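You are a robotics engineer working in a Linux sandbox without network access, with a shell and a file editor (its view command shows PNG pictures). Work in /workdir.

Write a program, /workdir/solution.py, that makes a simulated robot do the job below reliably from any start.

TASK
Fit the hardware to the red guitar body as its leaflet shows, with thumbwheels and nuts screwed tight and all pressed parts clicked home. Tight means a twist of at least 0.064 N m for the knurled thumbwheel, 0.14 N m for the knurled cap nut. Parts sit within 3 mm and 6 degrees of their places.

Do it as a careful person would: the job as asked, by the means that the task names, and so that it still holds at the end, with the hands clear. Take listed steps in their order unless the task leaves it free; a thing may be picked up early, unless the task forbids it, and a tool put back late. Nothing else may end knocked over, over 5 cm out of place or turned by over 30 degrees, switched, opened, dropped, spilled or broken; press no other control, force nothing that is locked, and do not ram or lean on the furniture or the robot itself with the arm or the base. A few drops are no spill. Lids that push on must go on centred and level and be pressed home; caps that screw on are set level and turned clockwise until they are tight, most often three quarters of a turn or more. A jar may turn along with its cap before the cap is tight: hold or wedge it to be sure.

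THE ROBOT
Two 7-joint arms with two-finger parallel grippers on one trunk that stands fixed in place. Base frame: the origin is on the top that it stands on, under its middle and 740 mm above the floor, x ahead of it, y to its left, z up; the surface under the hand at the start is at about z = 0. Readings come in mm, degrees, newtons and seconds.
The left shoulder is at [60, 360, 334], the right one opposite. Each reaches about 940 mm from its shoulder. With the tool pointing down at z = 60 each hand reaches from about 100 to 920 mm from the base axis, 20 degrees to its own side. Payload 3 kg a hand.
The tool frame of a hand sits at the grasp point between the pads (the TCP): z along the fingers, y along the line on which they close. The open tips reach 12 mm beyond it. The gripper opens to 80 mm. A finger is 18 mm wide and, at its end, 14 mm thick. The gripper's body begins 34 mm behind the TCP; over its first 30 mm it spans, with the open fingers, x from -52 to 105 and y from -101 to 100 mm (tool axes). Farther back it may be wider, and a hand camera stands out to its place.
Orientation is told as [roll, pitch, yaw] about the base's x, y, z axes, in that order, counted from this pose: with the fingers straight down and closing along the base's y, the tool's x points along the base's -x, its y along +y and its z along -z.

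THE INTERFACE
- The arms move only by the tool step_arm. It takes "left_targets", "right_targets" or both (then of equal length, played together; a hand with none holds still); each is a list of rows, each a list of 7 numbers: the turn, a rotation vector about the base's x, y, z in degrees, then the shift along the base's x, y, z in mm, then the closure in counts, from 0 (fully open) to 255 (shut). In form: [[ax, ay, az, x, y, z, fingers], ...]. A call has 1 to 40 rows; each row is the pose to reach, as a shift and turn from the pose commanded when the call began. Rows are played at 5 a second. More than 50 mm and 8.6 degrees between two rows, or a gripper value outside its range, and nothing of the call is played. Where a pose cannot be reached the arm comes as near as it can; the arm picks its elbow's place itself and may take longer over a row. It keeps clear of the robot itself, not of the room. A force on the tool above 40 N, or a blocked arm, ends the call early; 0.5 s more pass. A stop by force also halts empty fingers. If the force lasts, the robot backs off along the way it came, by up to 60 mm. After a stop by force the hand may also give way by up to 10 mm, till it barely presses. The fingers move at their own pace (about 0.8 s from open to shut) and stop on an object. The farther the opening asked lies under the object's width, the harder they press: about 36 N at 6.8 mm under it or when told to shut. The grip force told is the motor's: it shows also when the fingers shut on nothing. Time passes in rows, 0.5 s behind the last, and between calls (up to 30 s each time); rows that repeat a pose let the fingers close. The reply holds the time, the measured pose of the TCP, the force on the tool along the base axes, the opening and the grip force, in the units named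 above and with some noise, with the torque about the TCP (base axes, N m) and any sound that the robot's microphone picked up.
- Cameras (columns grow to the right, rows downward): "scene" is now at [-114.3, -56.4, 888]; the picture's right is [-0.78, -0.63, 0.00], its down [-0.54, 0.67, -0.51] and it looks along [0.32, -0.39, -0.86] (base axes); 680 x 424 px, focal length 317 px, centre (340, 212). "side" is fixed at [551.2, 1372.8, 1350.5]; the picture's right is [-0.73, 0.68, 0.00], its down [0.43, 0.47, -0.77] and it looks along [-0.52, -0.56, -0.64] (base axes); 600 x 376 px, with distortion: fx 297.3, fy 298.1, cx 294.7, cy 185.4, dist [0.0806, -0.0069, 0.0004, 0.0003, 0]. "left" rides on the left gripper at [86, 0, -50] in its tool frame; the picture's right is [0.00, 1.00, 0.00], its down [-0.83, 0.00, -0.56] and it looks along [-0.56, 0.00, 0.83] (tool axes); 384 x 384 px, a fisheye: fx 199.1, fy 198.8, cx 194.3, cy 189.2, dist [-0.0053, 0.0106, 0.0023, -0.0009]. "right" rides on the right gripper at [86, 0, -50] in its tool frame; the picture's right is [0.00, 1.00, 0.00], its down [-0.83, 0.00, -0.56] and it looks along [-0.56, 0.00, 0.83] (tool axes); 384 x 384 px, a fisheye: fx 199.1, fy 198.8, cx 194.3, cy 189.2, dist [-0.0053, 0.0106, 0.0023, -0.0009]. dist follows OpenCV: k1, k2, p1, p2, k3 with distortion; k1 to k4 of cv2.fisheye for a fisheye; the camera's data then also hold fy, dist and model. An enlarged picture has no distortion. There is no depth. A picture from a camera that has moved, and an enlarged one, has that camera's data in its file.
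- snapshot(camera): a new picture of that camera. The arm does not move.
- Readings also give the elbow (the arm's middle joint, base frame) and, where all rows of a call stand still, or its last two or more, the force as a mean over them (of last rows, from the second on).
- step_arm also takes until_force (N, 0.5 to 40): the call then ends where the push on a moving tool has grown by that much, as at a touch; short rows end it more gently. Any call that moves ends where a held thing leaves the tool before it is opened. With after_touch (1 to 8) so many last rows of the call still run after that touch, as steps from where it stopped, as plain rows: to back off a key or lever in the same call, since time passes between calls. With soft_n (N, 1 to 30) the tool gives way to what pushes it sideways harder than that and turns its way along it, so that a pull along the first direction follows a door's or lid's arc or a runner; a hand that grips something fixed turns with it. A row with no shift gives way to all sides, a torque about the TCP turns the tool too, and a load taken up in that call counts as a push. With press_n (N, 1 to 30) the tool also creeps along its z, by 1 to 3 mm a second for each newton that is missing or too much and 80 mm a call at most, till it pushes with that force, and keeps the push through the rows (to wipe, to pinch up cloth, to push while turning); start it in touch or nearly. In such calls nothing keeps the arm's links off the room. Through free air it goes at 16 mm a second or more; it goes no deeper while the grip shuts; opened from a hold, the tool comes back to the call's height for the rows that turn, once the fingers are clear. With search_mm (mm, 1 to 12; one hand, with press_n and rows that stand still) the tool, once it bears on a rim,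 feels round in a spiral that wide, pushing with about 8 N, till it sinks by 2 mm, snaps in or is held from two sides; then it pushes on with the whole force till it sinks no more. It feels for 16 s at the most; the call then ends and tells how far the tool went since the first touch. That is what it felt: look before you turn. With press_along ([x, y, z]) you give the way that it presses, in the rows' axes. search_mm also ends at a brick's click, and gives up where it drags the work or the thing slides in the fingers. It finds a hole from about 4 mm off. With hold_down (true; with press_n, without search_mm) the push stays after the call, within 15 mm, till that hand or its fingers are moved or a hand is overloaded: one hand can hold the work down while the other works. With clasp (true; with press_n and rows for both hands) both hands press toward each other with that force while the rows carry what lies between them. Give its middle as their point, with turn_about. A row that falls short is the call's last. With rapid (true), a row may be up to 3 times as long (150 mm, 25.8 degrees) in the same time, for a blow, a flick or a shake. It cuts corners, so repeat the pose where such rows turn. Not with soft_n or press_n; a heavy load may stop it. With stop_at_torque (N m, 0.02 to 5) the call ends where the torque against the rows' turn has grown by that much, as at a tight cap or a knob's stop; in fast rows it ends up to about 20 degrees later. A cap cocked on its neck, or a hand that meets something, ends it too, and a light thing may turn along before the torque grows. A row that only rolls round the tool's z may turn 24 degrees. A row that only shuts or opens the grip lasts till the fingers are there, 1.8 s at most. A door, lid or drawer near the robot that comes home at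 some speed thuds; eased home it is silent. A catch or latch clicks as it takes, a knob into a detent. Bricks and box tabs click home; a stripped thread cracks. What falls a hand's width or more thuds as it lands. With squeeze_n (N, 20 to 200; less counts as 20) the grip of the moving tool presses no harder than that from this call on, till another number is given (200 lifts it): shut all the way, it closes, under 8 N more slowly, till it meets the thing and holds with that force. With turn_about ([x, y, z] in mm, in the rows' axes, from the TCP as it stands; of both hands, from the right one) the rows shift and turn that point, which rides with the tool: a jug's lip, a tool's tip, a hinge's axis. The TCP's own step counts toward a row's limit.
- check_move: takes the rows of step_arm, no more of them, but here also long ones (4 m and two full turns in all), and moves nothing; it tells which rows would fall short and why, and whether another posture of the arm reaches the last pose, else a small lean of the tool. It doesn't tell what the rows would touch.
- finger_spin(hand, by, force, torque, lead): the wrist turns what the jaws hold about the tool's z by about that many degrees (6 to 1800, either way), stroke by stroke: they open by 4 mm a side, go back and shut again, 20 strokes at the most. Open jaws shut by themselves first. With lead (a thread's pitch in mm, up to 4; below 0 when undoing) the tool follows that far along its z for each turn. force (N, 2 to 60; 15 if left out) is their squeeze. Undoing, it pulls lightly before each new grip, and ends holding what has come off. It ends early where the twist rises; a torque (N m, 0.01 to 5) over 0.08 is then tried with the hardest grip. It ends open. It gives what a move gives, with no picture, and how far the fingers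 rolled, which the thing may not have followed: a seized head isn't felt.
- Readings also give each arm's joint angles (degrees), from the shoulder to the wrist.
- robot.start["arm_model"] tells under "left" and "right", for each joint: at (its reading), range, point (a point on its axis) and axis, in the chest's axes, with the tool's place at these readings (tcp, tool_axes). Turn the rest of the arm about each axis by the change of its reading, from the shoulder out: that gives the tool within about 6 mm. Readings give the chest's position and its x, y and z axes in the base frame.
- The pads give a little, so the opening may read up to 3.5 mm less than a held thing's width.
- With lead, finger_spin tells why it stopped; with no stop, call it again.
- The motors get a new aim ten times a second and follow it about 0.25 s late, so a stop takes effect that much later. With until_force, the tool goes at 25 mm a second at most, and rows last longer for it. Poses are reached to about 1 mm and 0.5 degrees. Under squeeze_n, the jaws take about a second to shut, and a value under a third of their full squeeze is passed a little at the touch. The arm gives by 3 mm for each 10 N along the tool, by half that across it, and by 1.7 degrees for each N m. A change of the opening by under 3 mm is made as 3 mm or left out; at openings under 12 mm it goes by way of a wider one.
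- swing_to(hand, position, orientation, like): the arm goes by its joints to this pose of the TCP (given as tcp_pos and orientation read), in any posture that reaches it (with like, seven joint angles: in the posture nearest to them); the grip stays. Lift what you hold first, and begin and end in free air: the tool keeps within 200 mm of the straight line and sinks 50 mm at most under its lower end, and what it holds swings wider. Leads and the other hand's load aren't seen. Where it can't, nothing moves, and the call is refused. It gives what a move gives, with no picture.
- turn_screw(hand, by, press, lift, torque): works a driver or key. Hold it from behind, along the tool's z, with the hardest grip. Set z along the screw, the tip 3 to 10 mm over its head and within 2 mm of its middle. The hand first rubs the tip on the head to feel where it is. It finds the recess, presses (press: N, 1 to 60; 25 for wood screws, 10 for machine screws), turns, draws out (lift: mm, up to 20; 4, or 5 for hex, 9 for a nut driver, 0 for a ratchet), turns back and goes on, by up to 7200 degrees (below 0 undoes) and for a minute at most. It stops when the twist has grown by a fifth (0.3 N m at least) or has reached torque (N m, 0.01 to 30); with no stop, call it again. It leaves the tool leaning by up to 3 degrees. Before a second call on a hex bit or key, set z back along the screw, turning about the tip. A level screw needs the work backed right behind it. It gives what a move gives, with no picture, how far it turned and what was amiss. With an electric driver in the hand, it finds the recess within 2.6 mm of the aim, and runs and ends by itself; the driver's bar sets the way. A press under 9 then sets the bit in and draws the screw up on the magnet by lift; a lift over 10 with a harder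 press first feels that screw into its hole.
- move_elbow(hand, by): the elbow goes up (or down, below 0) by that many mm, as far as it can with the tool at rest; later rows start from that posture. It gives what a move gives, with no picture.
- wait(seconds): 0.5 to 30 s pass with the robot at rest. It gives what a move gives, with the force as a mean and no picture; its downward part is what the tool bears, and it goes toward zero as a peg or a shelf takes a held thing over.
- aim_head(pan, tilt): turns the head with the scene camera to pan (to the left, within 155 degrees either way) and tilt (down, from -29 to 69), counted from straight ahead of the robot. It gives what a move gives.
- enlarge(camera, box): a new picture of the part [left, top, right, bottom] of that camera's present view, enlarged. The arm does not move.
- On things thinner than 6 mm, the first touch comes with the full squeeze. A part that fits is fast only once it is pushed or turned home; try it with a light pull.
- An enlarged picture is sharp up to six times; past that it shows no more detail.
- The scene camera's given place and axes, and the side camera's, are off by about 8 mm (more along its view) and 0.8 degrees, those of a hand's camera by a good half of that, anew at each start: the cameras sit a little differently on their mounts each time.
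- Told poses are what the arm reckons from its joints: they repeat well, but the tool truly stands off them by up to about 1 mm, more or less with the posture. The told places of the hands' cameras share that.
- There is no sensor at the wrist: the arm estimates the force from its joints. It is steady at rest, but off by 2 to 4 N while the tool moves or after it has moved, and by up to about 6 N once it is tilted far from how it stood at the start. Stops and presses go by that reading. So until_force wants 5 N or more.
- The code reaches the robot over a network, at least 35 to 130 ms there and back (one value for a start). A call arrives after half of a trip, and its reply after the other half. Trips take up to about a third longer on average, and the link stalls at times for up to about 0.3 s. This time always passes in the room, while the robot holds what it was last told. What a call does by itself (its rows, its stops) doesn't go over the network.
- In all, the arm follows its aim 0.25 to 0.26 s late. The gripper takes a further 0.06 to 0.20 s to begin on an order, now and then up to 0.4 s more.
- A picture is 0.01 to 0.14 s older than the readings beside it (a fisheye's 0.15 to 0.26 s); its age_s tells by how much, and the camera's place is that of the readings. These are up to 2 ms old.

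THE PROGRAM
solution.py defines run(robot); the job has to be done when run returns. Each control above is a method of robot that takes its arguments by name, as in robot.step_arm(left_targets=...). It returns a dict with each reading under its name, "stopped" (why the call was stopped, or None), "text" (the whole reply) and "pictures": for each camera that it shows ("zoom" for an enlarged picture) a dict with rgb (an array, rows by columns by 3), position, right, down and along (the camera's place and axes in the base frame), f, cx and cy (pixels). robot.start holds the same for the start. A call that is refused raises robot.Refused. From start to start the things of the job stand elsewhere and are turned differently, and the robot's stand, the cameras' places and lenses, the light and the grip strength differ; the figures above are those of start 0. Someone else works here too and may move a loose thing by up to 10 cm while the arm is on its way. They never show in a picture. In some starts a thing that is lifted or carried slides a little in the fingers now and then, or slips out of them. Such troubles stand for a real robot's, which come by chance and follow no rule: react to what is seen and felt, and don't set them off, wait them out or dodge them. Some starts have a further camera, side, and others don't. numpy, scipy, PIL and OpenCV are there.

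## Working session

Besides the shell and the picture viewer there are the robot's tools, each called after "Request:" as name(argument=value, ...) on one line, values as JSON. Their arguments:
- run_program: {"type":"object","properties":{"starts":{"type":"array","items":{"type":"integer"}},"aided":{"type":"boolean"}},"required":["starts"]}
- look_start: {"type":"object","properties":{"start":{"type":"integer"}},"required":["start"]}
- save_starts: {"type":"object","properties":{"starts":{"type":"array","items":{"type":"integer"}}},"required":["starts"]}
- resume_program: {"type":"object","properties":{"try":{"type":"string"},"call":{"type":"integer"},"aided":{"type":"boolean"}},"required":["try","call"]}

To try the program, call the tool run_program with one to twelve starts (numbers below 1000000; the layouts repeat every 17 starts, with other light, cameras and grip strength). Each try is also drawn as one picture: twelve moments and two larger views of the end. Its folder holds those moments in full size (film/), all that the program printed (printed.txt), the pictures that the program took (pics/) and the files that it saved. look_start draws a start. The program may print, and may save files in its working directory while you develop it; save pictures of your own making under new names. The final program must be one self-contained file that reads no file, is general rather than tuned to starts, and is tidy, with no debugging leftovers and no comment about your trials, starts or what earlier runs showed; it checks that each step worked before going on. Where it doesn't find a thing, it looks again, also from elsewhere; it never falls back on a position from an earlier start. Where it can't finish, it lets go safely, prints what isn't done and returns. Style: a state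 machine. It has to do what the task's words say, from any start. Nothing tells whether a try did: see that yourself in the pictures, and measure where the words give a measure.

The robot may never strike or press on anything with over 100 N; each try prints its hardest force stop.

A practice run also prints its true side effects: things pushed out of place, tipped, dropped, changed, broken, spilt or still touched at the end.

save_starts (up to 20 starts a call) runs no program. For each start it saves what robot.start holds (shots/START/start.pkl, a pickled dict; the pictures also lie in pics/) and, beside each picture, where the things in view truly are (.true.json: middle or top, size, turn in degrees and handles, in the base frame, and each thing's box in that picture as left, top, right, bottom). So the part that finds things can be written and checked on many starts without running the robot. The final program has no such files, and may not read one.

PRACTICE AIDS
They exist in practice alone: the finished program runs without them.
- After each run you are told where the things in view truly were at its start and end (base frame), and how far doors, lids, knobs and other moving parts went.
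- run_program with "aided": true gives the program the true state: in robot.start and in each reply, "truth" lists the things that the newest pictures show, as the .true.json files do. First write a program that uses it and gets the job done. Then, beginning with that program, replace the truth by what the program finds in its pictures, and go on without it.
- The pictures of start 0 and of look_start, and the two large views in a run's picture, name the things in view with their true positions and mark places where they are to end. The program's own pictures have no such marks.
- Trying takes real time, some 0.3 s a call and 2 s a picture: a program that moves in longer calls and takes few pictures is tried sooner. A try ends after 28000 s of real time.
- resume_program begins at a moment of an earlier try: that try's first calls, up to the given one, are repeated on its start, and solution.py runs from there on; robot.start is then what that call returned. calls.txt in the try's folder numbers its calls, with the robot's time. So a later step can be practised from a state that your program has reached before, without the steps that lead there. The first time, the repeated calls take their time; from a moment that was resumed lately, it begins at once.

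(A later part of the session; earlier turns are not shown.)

```bash
cd /workdir && ls && ls src dev && wc -l src/*.py
```

```text
dev
pics
runs
shots
solution.py
src
start0
dev:
__pycache__
build.py
common.py
dat.py
ef.py
exp.py
fake.py
g.npy
g50.npy
gfit.py
gfit2.py
gfit50.py
grid.py
harness.py
kin.py
lg.sh
mech1.py
mktruth.py
mont.py
ortho0.py
par.sh
pfit.py
pins.py
rooms
sol.py
sph.py
t1.py
t10.py
t11.py
t12.py
t13.py
t14.py
t2.py
t3.py
t4.py
t5.py
t6.py
t7.py
t8.py
t9.py
t_kin.py
tap.py
truth.pkl
truthparts.py
x.py

src:
00_head.py
10_kin.py
20_shape.py
25_parts.py
30_room.py
40_view.py
45_search.py
50_arm.py
60_grasp.py
70_job.py
   73 src/00_head.py
   90 src/10_kin.py
  141 src/20_shape.py
  166 src/25_parts.py
   86 src/30_room.py
  208 src/40_view.py
  126 src/45_search.py
  273 src/50_arm.py
  179 src/60_grasp.py
  422 src/70_job.py
 1764 total
```

```bash
cd /workdir && cat src/00_head.py src/10_kin.py src/20_shape.py src/25_parts.py
```

```text
"""Fits the hardware to the red guitar body in the order of its leaflet.

Lengths are in mm and angles in degrees. Poses are 4 x 4 matrices in the robot's base frame.
"""
import itertools
from collections import Counter
from dataclasses import dataclass, field, replace
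from enum import Enum
from functools import cache, cached_property, partial

import cv2
import numpy as np
from scipy.optimize import least_squares
from scipy.spatial.transform import Rotation

UP = np.array([0.0, 0.0, 1.0])
FINGERS_DOWN = np.diag([-1.0, 1.0, -1.0, 1.0])


class Setback(Exception):
    """A step did not work; the state machine decides how to go on."""


def pose(x=0.0, y=0.0, z=0.0, yaw=0.0, pitch=0.0, roll=0.0):
    angles = np.radians((yaw, pitch, roll))
    (a, c, e), (b, d, f) = np.cos(angles).tolist(), np.sin(angles).tolist()
    return np.array([[a * c, a * d * f - b * e, a * d * e + b * f, x], [b * c, b * d * f + a * e, b * d * e - a * f, y],
                     [-d, c * f, c * e, z], [0, 0, 0, 1]])


def twist(v):
    """The pose given by a shift and a rotation vector."""
    T = np.eye(4)
    T[:3, :3] = cv2.Rodrigues(np.radians(np.asarray(v[3:], float)))[0]
    T[:3, 3] = v[:3]
    return T


def inverse(T):
    return np.linalg.inv(T)


def carry(T, points):
    """Points of a frame, seen from outside it; T may be a stack of poses."""
    return points @ np.swapaxes(T[..., :3, :3], -1, -2) + (T[..., None, :3, 3] if T.ndim > 2 else T[:3, 3])


def raised(T, height):
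    return pose(z=height) @ T


def heading(T):
    return np.degrees(np.arctan2(T[1, 0], T[0, 0]))


def lean(T):
    return np.degrees(np.arccos(np.clip(T[2, 2], -1, 1)))


def turn_between(A, B):
    return Rotation.from_matrix(B[:3, :3] @ A[:3, :3].T).as_rotvec(degrees=True)


def apart(A, B):
    return np.linalg.norm(A[:2, 3] - B[:2, 3])


def unit(v):
    return v / np.maximum(np.linalg.norm(v, axis=-1, keepdims=True), 1e-9)


def dot(a, b):
    return (a * b).sum(-1)


# ---------------------------------------------------------------------------------- kinematics

class Kinematics:
    """One arm as a chain of links; joint angles are given as the robot reads them."""

    LINKS = ((0, 0, 0), (0, 0, -90), (0, 316, 90), (82.5, 0, 90), (-82.5, 384, -90), (0, 0, 90), (88, 0, 90))
    TOOL = pose(z=207, yaw=135)
    SIGNS = {"right": (1, 1, 1, -1, 1, -1, 1), "left": (-1, 1, -1, -1, -1, -1, -1)}
    OFFSET = np.array((0, 0, 0, 0, 0, 180, 45))
    # Balls that cover the arm: link, centre in that link's frame, radius.
    BALLS = np.array([
        (0, 0, 0, -284, 85), (0, -70, 0, -284, 85), (0, 0, 0, -214, 70), (1, 0, 0, -164, 60), (1, 0, -20, -104, 60),
        (1, 0, -55, -44, 60), (1, 0, -72, 0, 62), (2, 0, 0, 72, 62), (2, 0, 0, 0, 60), (2, 0, -51, 50, 60),
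        (2, 0, -106, 20, 60), (2, 0, -166, 0, 60), (3, 0, 0, -90, 60), (3, 40, 25, -45, 60), (3, 82, 55, 0, 62),
        (4, 0, 0, 55, 62), (4, 0, 0, 0, 60), (4, -42, 45, 25, 60), (4, -82, 90, 0, 60), (5, 0, 0, -234, 58),
        (5, 0, 30, -184, 50), (5, 0, 75, -134, 35), (5, 0, 85, -79, 38), (5, 0, 80, 0, 55), (5, 0, 35, 0, 52),
        (6, 0, 0, 5, 52), (6, 44, 14, 0, 52), (6, 88, 39, 0, 50), (6, 88, -11, 0, 50), (7, 0, 0, 76, 46)], float)

    def __init__(self, start, side):
        model = start["arm_model"][side]
        chest = np.eye(4)
        chest[:3, :3], chest[:3, 3] = np.transpose(start["chest axes"]), start["chest position"]
        self.shoulder = chest @ pose(*model["point"][0])
        self.low, self.high = np.transpose(model["range"])
        self.sign = np.array(self.SIGNS[side])
        self.links = [pose(roll=roll) @ pose(x=a, z=d) for a, d, roll in self.LINKS]

    def frames(self, q):
        """The frames of the foot, the seven links and the tool for each row of joint angles."""
        angle = np.radians(np.atleast_2d(q) * self.sign + self.OFFSET)
        turns = np.tile(np.eye(4), (*angle.shape, 1, 1))
        turns[..., 0, 0] = turns[..., 1, 1] = np.cos(angle)
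        turns[..., 1, 0], turns[..., 0, 1] = np.sin(angle), -np.sin(angle)
        chain = [np.tile(self.shoulder, (len(angle), 1, 1))]
        for joint, link in enumerate(self.links):
            chain.append(chain[-1] @ link @ turns[:, joint])
        return np.stack(chain + [chain[-1] @ self.TOOL], 1)

    def balls(self, frames):
        T = frames[:, self.BALLS[:, 0].astype(int)]
        return np.einsum("nkij,kj->nki", T[..., :3, :3], self.BALLS[:, 1:4]) + T[..., :3, 3]

    def room_to_limits(self, q):
        return np.minimum(q - self.low, self.high - q).min(-1)

    def postures(self, T, step=2.0):
        """All postures that reach a tool pose, sampled along the last joint."""
        flange = inverse(self.shoulder) @ T @ inverse(self.TOOL)
        x7, y7, z7, origin = flange[:3].T
        last = np.arange(self.low[6], self.high[6], step)
        a7 = np.radians(np.tile(last, 4) * self.sign[6] + self.OFFSET[6])[:, None]
        wrist_way, shoulder_way = np.repeat([[1, 1, -1, -1], [1, -1, 1, -1]], len(last), 1)
        x6, z6 = np.cos(a7) * x7 - np.sin(a7) * y7, np.sin(a7) * x7 + np.cos(a7) * y7
        back = 88 * x6 - origin
        upper, fore = np.hypot(316, 82.5), np.hypot(384, 82.5)
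        with np.errstate(invalid="ignore"):
            inner = np.arccos((upper ** 2 + fore ** 2 - dot(back, back)) / (2 * upper * fore))
            a4 = inner - np.pi - np.arctan(82.5 / 316) - np.arctan(82.5 / 384)
            c, s = np.cos(a4)[:, None], np.sin(a4)[:, None]
            across, along = 82.5 - 82.5 * c - 316 * s, 82.5 * s - 316 * c - 384
            u, v = dot(back, x6), -back @ z7
            a6 = np.arctan2(u, v) + wrist_way * np.arccos(along[:, 0] / np.hypot(u, v))
            z5 = np.sin(a6)[:, None] * x6 - np.cos(a6)[:, None] * z7
            x5 = np.cos(a6)[:, None] * x6 + np.sin(a6)[:, None] * z7
            x4 = (back - along * z5) / across
            a5 = np.arctan2(-dot(x5, np.cross(x4, z5)), dot(x5, x4))
            x3, z3 = c * x4 - s * z5, s * x4 + c * z5
            a2 = shoulder_way * np.arccos(np.clip(z3[:, 2], -1, 1))
            a1 = np.arctan2(shoulder_way * z3[:, 1], shoulder_way * z3[:, 0])
            x2 = np.c_[np.cos(a1) * np.cos(a2), np.sin(a1) * np.cos(a2), -np.sin(a2)]
            a3 = np.arctan2(x3[:, 1] * np.cos(a1) - x3[:, 0] * np.sin(a1), dot(x3, x2))
            q = (np.degrees(np.c_[a1, a2, a3, a4, a5, a6, a7]) - self.OFFSET) * self.sign
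            middle = (self.low + self.high) / 2
            q = (q - middle + 180) % 360 - 180 + middle
            return q[self.room_to_limits(q) > 2]

    def follow(self, q, T, rounds=6):
        """The postures that the arm comes to when it moves its tool to T by the least joint travel."""
        q = np.array(q, float)
        for _ in range(rounds):
            frames = self.frames(q)
            tool, axes = frames[:, -1], frames[:, 1:8, :3, 2] * self.sign[:, None]
            miss = np.c_[(T[:3, 3] - tool[:, :3, 3]) / 200,
                         Rotation.from_matrix(T[:3, :3] @ np.swapaxes(tool[:, :3, :3], 1, 2)).as_rotvec()]
            J = np.concatenate([np.cross(axes, tool[:, None, :3, 3] - frames[:, 1:8, :3, 3]) / 200, axes], 2)
            step = (J @ np.linalg.solve(np.swapaxes(J, 1, 2) @ J + 1e-4 * np.eye(6), miss[..., None]))[..., 0]
            q += np.degrees(step * np.minimum(1, 0.2 / np.abs(step).max(1, keepdims=True).clip(1e-9)))
        return q, np.linalg.norm(miss, axis=1) * 200 < 1


# ---------------------------------------------------------------------------------- shapes

@dataclass
class Block:
    """An upright prism over a rectangle with rounded corners. With foot == top it is a flat outline."""
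    x: float
    y: float
    length: float
    width: float
    corner: float
    foot: float
    top: float

    def outline(self, spacing=2.0):
        """Points round the block and their outward normals."""
        a, b, r = self.length / 2 - self.corner, self.width / 2 - self.corner, self.corner
        points, normals = [], []
        for quarter in range(4):
            turn = pose(yaw=90 * quarter)[:2, :2]
            count = max(0, int(2 * b / spacing))
            side = np.c_[np.full(count, a + r), (2 * (np.arange(count) + 0.5) / max(count, 1) - 1) * b]
            steps = max(3, int(np.pi * r / 2 / spacing)) if r else 0
            angle = (np.arange(steps) + 0.5) * np.pi / 2 / max(steps, 1)
            arc = np.c_[np.cos(angle), np.sin(angle)]
            points.append(np.r_[side, arc * r + (a, b)] @ turn.T)
            normals.append(np.r_[np.tile((1, 0), (count, 1)), arc] @ turn.T)
            a, b = b, a
        return np.vstack(points) + (self.x, self.y), np.vstack(normals)

    def distance(self, points):
        """Distance from the outline, seen from above; below zero inside it."""
        dx = np.abs(points[..., 0] - self.x) - (self.length / 2 - self.corner)
        dy = np.abs(points[..., 1] - self.y) - (self.width / 2 - self.corner)
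        return np.hypot(np.maximum(dx, 0), np.maximum(dy, 0)) + np.minimum(np.maximum(dx, dy), 0) - self.corner

    def tangent_points(self, eye):
        """Where the block's upright sides turn away from an eye."""
        rim, _ = self.outline(0.4)
        middle = np.array([self.x, self.y]) - eye[:2]
        if self.distance(eye) < 20:
            return []
        sideways = unit(rim - eye[:2]) @ (middle[::-1] * (-1, 1))
        return rim[[sideways.argmin(), sideways.argmax()]]

    def holds(self, points):
        return (self.distance(points) < -0.2) & (points[..., 2] > self.foot) & (points[..., 2] < self.top - 0.2)


@dataclass
class Plate(Block):
    """A block with a free outline, given counterclockwise."""
    corners: tuple = ()

    def outline(self, spacing=2.0):
        points, normals = [], []
        for a, b in zip(self.corners, np.roll(self.corners, -1, 0)):
            count = max(1, round(np.linalg.norm(b - a) / spacing))
            points.append(a + (np.arange(count)[:, None] + 0.5) / count * (b - a))
            normals.append(np.tile(unit(b - a)[::-1] * (1, -1), (count, 1)))
        return np.vstack(points), np.vstack(normals)


def disc(x, y, diameter, foot, top=None):
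    return Block(x, y, diameter, diameter, diameter / 2, foot, foot if top is None else top)


def patch(x, y, length, width, z):
    return Block(x, y, length, width, 0, z, z)


def at_height(points, z):
    return np.c_[points, np.full(len(points), float(z))]


def box_skin(low, high, spacing):
    """Points on the faces of a box."""
    axes = [np.linspace(a, b, int(np.ceil((b - a) / spacing)) + 1) for a, b in zip(low, high)]
    points = np.stack(np.meshgrid(*axes), -1).reshape(-1, 3)
    return points[((points == low) | (points == high)).any(1)]


def hand_boxes(gap):
    """The gripper's body, its camera and, last, its fingers, as boxes in the tool frame."""
    boxes = [((-14, -101, -40), (14, 101, -34)), ((-20, -102, -160), (20, 102, -40)), ((-32, -45, -115), (32, 45, -75)),
             ((-52, -18, -90), (-20, 18, -46)), ((20, -14, -100), (80, 14, -68)), ((72, -14, -85), (105, 14, -50))]
    for half_width, inner, outer, back, front in ((9, 0, 14.5, -6, 12), (9, 8, 20, -14, -6), (10, 10, 27, -34, -14)):
        boxes.append(((-half_width, gap / 2 + inner, back), (half_width, gap / 2 + outer, front)))
        boxes.append(((-half_width, -gap / 2 - outer, back), (half_width, -gap / 2 - inner, front)))
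    return np.array(boxes, float)


@dataclass
class Shape:
    """A rigid thing: solid blocks, and marks (holes, dots) on them. Its origin lies under its middle."""
    blocks: list
    marks: list = field(default_factory=list)

    def __post_init__(self):
        self.outlines = [(block, *block.outline(max(1.0, min(block.length, block.width, 30) / 12)))
                         for block in self.blocks + self.marks]

    def hides(self, points, eye):
        rays = points[:, None] + np.geomspace(0.6, 90, 30)[:, None] * unit(eye - points)[:, None]
        return np.any([block.holds(rays).any(1) for block in self.blocks] or [np.zeros(len(points))], 0)

    def edges(self, eye):
        """Points and tangents of the edges that an eye sees, all in the shape's own frame."""
        points, tangents = [], []
        for block, rim, normals in self.outlines:
            along = at_height(normals[:, ::-1] * (-1, 1), 0)
            points.append(at_height(rim, block.top))
            tangents.append(along)
            if block.top > block.foot:
                facing = dot(eye[:2] - rim, normals) > 0
                points.append(at_height(rim[facing], block.foot))
                tangents.append(along[facing])
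                if block.corner > 3 and block.top - block.foot > 3:
                    for spot in block.tangent_points(eye):
                        points.append(np.array([(*spot, z) for z in np.arange(block.foot + 1, block.top - 0.9, 1.2)]))
                        tangents.append(np.tile(UP, (len(points[-1]), 1)))
        points, tangents = np.vstack(points), np.vstack(tangents)
        hidden = self.hides(points, eye)
        return points[~hidden], tangents[~hidden]


@dataclass
class Assembly:
    """Shapes that stand on a common floor, and screens that may hide them, each with its pose."""
    members: list
    screens: list

    def edges(self, eye):
        found = [(T, *shape.edges(carry(inverse(T), eye))) for shape, T in self.members]
        points = np.vstack([carry(T, points) for T, points, _ in found])
        tangents = np.vstack([tangents @ T[:3, :3].T for T, _, tangents in found])
        shown = points[:, 2] > -0.1
        for shape, T in self.members + self.screens:
            shown[shown] = ~shape.hides(carry(inverse(T), points[shown]), carry(inverse(T), eye))
        return points[shown], tangents[shown]


# ---------------------------------------------------------------------------------- the kit

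# The guitar's frame lies on its top, in the middle of the bridge pickup's cavity, with y toward the neck.
GUITAR_TOP = 50.0
GUITAR_OUTLINE = np.array([
    (-122, -150), (-94, -163), (-52, -174), (-8, -179), (48, -176), (106, -156), (120, -145), (141, -120), (151, -88),
    (150, -56), (138, -20), (112, 24), (106, 49), (106, 77), (118, 112), (124, 164), (113, 198), (99, 219), (83, 226),
    (67, 221), (59, 202), (56, 176), (44, 164), (36, 178), (28, 184), (-28, 184), (-36, 176), (-43, 152), (-52, 147),
    (-60, 150), (-76, 171), (-88, 180), (-100, 178), (-114, 162), (-121, 130), (-111, 62), (-112, 36), (-120, 10),
    (-144, -34), (-152, -74), (-145, -115)], float)
GUITAR_CAVITIES = [patch(0, 0, 71.4, 39.4, 0), patch(0, 88, 71.4, 39.4, 0), patch(-78, 78, 27.9, 49.9, 0),
                   patch(-92, -66, 26.9, 141.6, 0), disc(88, 147, 17.4, 0), disc(-42, -142.8, 14.3, 0)]
GUITAR_FIXTURES = Shape(
    [block for x in (-1, 1) for block in (disc(37 * x, -44, 11, 0, 3.2), disc(37 * x, -44, 4, 3.2, 21),
                                          disc(41 * x, -90, 6, 0, 23.3), disc(41 * x, 0, 3, 0, 5.6),
                                          disc(41 * x, 88, 3, 0, 5.6), disc(-92, -66 + 78.5 * x, 3, 0, 3.5))]
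    + [block for x, y in ((-65.7, 120), (-64.9, 39)) for block in (disc(x, y, 13, 0, 5), disc(x, y, 3.5, 5, 10))]
    + [disc(x, y, 23, -50, top) for x, y, top in ((-122, 54, -15), (117, 63, -15), (0, -195, -15), (0, 198, -26))])
GUARD_OUTLINE = (
    (51.3, 17.9), (48.9, 22.1), (45.3, 25.1), (41.2, 26.9), (34.9, 27.8), (26.5, 27.1), (3.5, 23.5), (-22.1, 21.9),
    (-29.3, 20.8), (-35.7, 18.7), (-40.9, 15.2), (-44.5, 10.9), (-47.3, 6.2), (-49.8, 0.6), (-51.9, -6.2),
    (-53.4, -12.8), (-53.3, -17.5), (-51.6, -21.1), (-47.9, -23.6), (-40.4, -25.3), (-30, -25.9), (3.7, -25.3),
    (33.2, -27.7), (42, -27.2), (47.8, -25.2), (52.2, -20.1), (54.3, -12.8), (54.7, -5.1), (54.4, 3.2), (53, 12.7))
POTS = (-57, -19, 19, 57)


@dataclass
class Grip:
    """Where the pads take a part: its width there, the fingertips' height over its foot, and their place.

    At need the fingertips may go `spare` mm higher. A grip that is not `fit` serves only to move the part.
    """
    width: float
    tips: float
    spare: float
    x: float = 0.0
    y: float = 0.0
    yaw: float = 0.0
    fit: bool = True


# Colours as they differ from the mat's, on the scale of View.tones: lightness, red over green, green over blue.
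STEEL, BLACK, GOLD, CREAM = (0.5, 0.21, -0.05), (-0.4, 0.16, -0.08), (0.1, 0.38, 0.56), (0.5, 0.23, 0.02)
WHITE, NAVY, ORANGE, GLARE = (0.7, 0.2, -0.12), (-0.2, 0.02, -0.28), (-0.1, 0.63, 0.84), (0.6, 0.15, 0.1)


@dataclass(eq=False)
class Kind:
    """A kind of part. It looks the same after each turn by `symmetry` degrees; 0 stands for a round part."""
    name: str
    colour: tuple
    shape: Shape
    symmetry: int
    grips: list
    rest: float = 0.0

    def turns(self, step=10):
        return range(0, 360, self.symmetry or step)

    @property
    def height(self):
        return max(block.top for block in self.shape.blocks)

    @property
    def body(self):
        return max(self.shape.blocks, key=lambda block: block.length * block.width)

    @cached_property
    def probes(self):
        """Points on the part that have its colour."""
        rim, normals = self.body.outline()
        return at_height(rim - min(2.2, self.body.width / 12) * normals, self.body.top)

    @property
    def radius(self):
        return self.body.length / 2


def holes(spacing, diameter, z, y=0.0):
    return [disc(side * spacing / 2, y, diameter, z) for side in (-1, 1)]


def along(width, tips, spare, near, far):
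    return [Grip(width, tips, spare, x, fit=abs(x) <= near) for x in (0, near, -near, far, -far)]


def pickup(name, colour):
    poles = [disc(x, y, 4.6, 20.6) for x in (-25, 25) for y in (-9, 9)]
    return Kind(name, colour, Shape([Block(0, 0, 70, 38, 2, 0, 19.6)], poles), 180,
                along(38, 13.5, 2, 10, 22) + [Grip(70, 8, 7, yaw=90, fit=False)])


TAILPIECE = Kind("tailpiece", GOLD, Shape([Block(0, 0, 102, 19.2, 9.6, 0, 13)], holes(82, 6.5, 13)), 180,
                 along(19, 2, 7, 12, 32))
THUMBWHEEL = Kind("thumbwheel", STEEL, Shape([disc(0, 0, 21, 0, 7)], [disc(0, 0, 5.4, 7)]), 0, [Grip(21, 1.5, 2)])
BRIDGE = Kind("bridge", STEEL, Shape(
    [Block(0, 0, 88.4, 15.2, 7.6, 0, 11)] + [Block(10.4 * k, -0.7 * k, 8.5, 4, 0, 14.4, 14.5) for k in np.arange(-2.5, 3)],
    holes(74, 4.7, 11) + [patch(10.4 * k, 0, 9.2, 11.5, 11) for k in np.arange(-2.5, 3)]), 180, along(15, 2, 5, 9, 27))
CAP_NUT = Kind("cap nut", GOLD, Shape([disc(0, 0, 17.4, 0, 13.4)]), 0, [Grip(17.5, 3, 7)])
BATTERY = Kind("battery", NAVY, Shape([Block(-1.75, 0, 45, 26, 2, 0, 16.6)], [patch(13.35, 0, 10.8, 22.6, 17)]), 360,
               along(26.5, 11, 2, 6, 12) + [Grip(48.5, 5, 5, yaw=90, fit=False)])
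BLACK_PICKUP, GOLD_PICKUP = pickup("black pickup", BLACK), pickup("gold pickup", GOLD)
PICKGUARD = Kind("pickguard", WHITE, Shape([Plate(0, 0, 106, 50, 15, 0, 3, np.array(GUARD_OUTLINE))], holes(81, 4.3, 3, -13)),
                 360, [Grip(48, -2.5, 1, -16, -1.7, 2)], rest=14)
RING = Kind("pickup ring", CREAM, Shape([Block(0, 0, 92, 48, 3, 0, 7)], holes(82, 3.7, 7) + [patch(0, 0, 71.5, 39.4, 7)]),
            180, [Grip(4.3, 3, 1, 0, side * 21.85) for side in (1, -1)], rest=14)
SWITCH = Kind("toggle switch", CREAM, Shape([disc(0, 0, 16, 0, 14), disc(0, 0, 32, 14, 16), disc(0, 0, 15, 16, 25),
                                      disc(0, 0, 4, 25, 36)]), 0, [Grip(15.5, 17, 4), Grip(4, 26, 4, fit=False)])
JACK = Kind("output jack", GOLD, Shape([disc(0, 0, 13, 0, 14), disc(0, 0, 30, 14, 16), disc(0, 0, 15.7, 16, 25.2)],
                                 [disc(0, 0, 5.6, 25.2)]), 0, [Grip(16, 17, 4.5)])
PANEL = Kind("control panel", STEEL, Shape(
    [Block(0, 0, 170.6, 34.4, 17.2, 12, 14.2)] + [block for x in POTS for block in (
        disc(x, 0, 23, 0, 12), disc(x, 0, 11.5, 14.2, 16.7), disc(x, 0, 5.3, 16.7, 29.5))], holes(157, 3.4, 14.2)),
    180, [Grip(43.3, 17.5, 6, yaw=90)] + [Grip(34, 9, 2, x, fit=False) for x in (-38, 0, 38)])
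SWITCH_CAP = Kind("switch cap", ORANGE, Shape([disc(0, 0, 10.7, 0, 12.5)], [disc(0, 0, 5, 18)]), 0, [Grip(10.7, 4, 4)], rest=22)
KNOB = Kind("knob", BLACK, Shape([disc(0, 0, 19.6, 0, 14)], [disc(0, 0, 12.2, 18.2)]), 0, [Grip(20, 4, 7)])


@dataclass(eq=False)
class Part:
    """A part that has been seen, with its pose in the base frame."""
    kind: Kind
    pose: np.ndarray
    score: float = 0.0
    fitted: bool = False


@dataclass(eq=False)
class Seat:
    """A part's place in the guitar's frame, and how the part goes in.

    Counted from the seated height, the part meets its posts or its hole at `entry` and first rests at `catch`.
    It is screwed down to `torque`, or it snaps home under the fingertips at `press`: their x, y, yaw and opening.
    """
    step: int
    kind: Kind
    pose: np.ndarray
    entry: float
    catch: float = 0.0
    torque: float = 0.0
    press: tuple = None
    needs: Kind = None
    part: Part = None
    setbacks: int = 0


def leaflet():
    """The seats in the order of the leaflet's steps."""
    middle = (0, 0, 0, 0)
    return [Seat(2, TAILPIECE, pose(0, -90), 23.3),
            *(Seat(2, THUMBWHEEL, pose(x, -44, 3.2), 17.8, 3.3, torque=0.09) for x in (37, -37)),
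            Seat(3, BRIDGE, pose(0, -44, 10.2), 10.8, needs=THUMBWHEEL),
            *(Seat(3, CAP_NUT, pose(x, -90, 13), 10.3, 6.4, torque=0.19, needs=TAILPIECE) for x in (41, -41)),
            Seat(4, BATTERY, pose(-78, 78, -15.6, yaw=-90), 15.6, 5.3),
            Seat(4, BLACK_PICKUP, pose(0, 0, -11), 11),
            Seat(4, GOLD_PICKUP, pose(0, 88, -11), 11),
            Seat(5, PICKGUARD, pose(-78.3, 79.4, 5, yaw=90.55), 5, 1.8, press=(0, -13, 90, 74), needs=BATTERY),
            Seat(5, RING, pose(0, 0), 8.6, 5.8, press=(0, 0, 90, 74), needs=BLACK_PICKUP),
            Seat(5, RING, pose(0, 88), 8.6, 5.8, press=(0, 0, 90, 74), needs=GOLD_PICKUP),
            Seat(6, SWITCH, pose(88, 147, -14), 14, 1.5, press=middle),
            Seat(6, JACK, pose(-42, -142.8, -14), 14, 1.5, press=middle),
            Seat(6, PANEL, pose(-92, -66, -12, yaw=90), 12, 1.2, press=(0, 0, 90, 30)),
            Seat(7, SWITCH_CAP, pose(88, 147, 11), 12, 2, press=middle, needs=SWITCH),
            *(Seat(7, KNOB, pose(-92, -66 + y, 4.7), 12.8, 1.6, press=middle, needs=PANEL) for y in POTS)]
```

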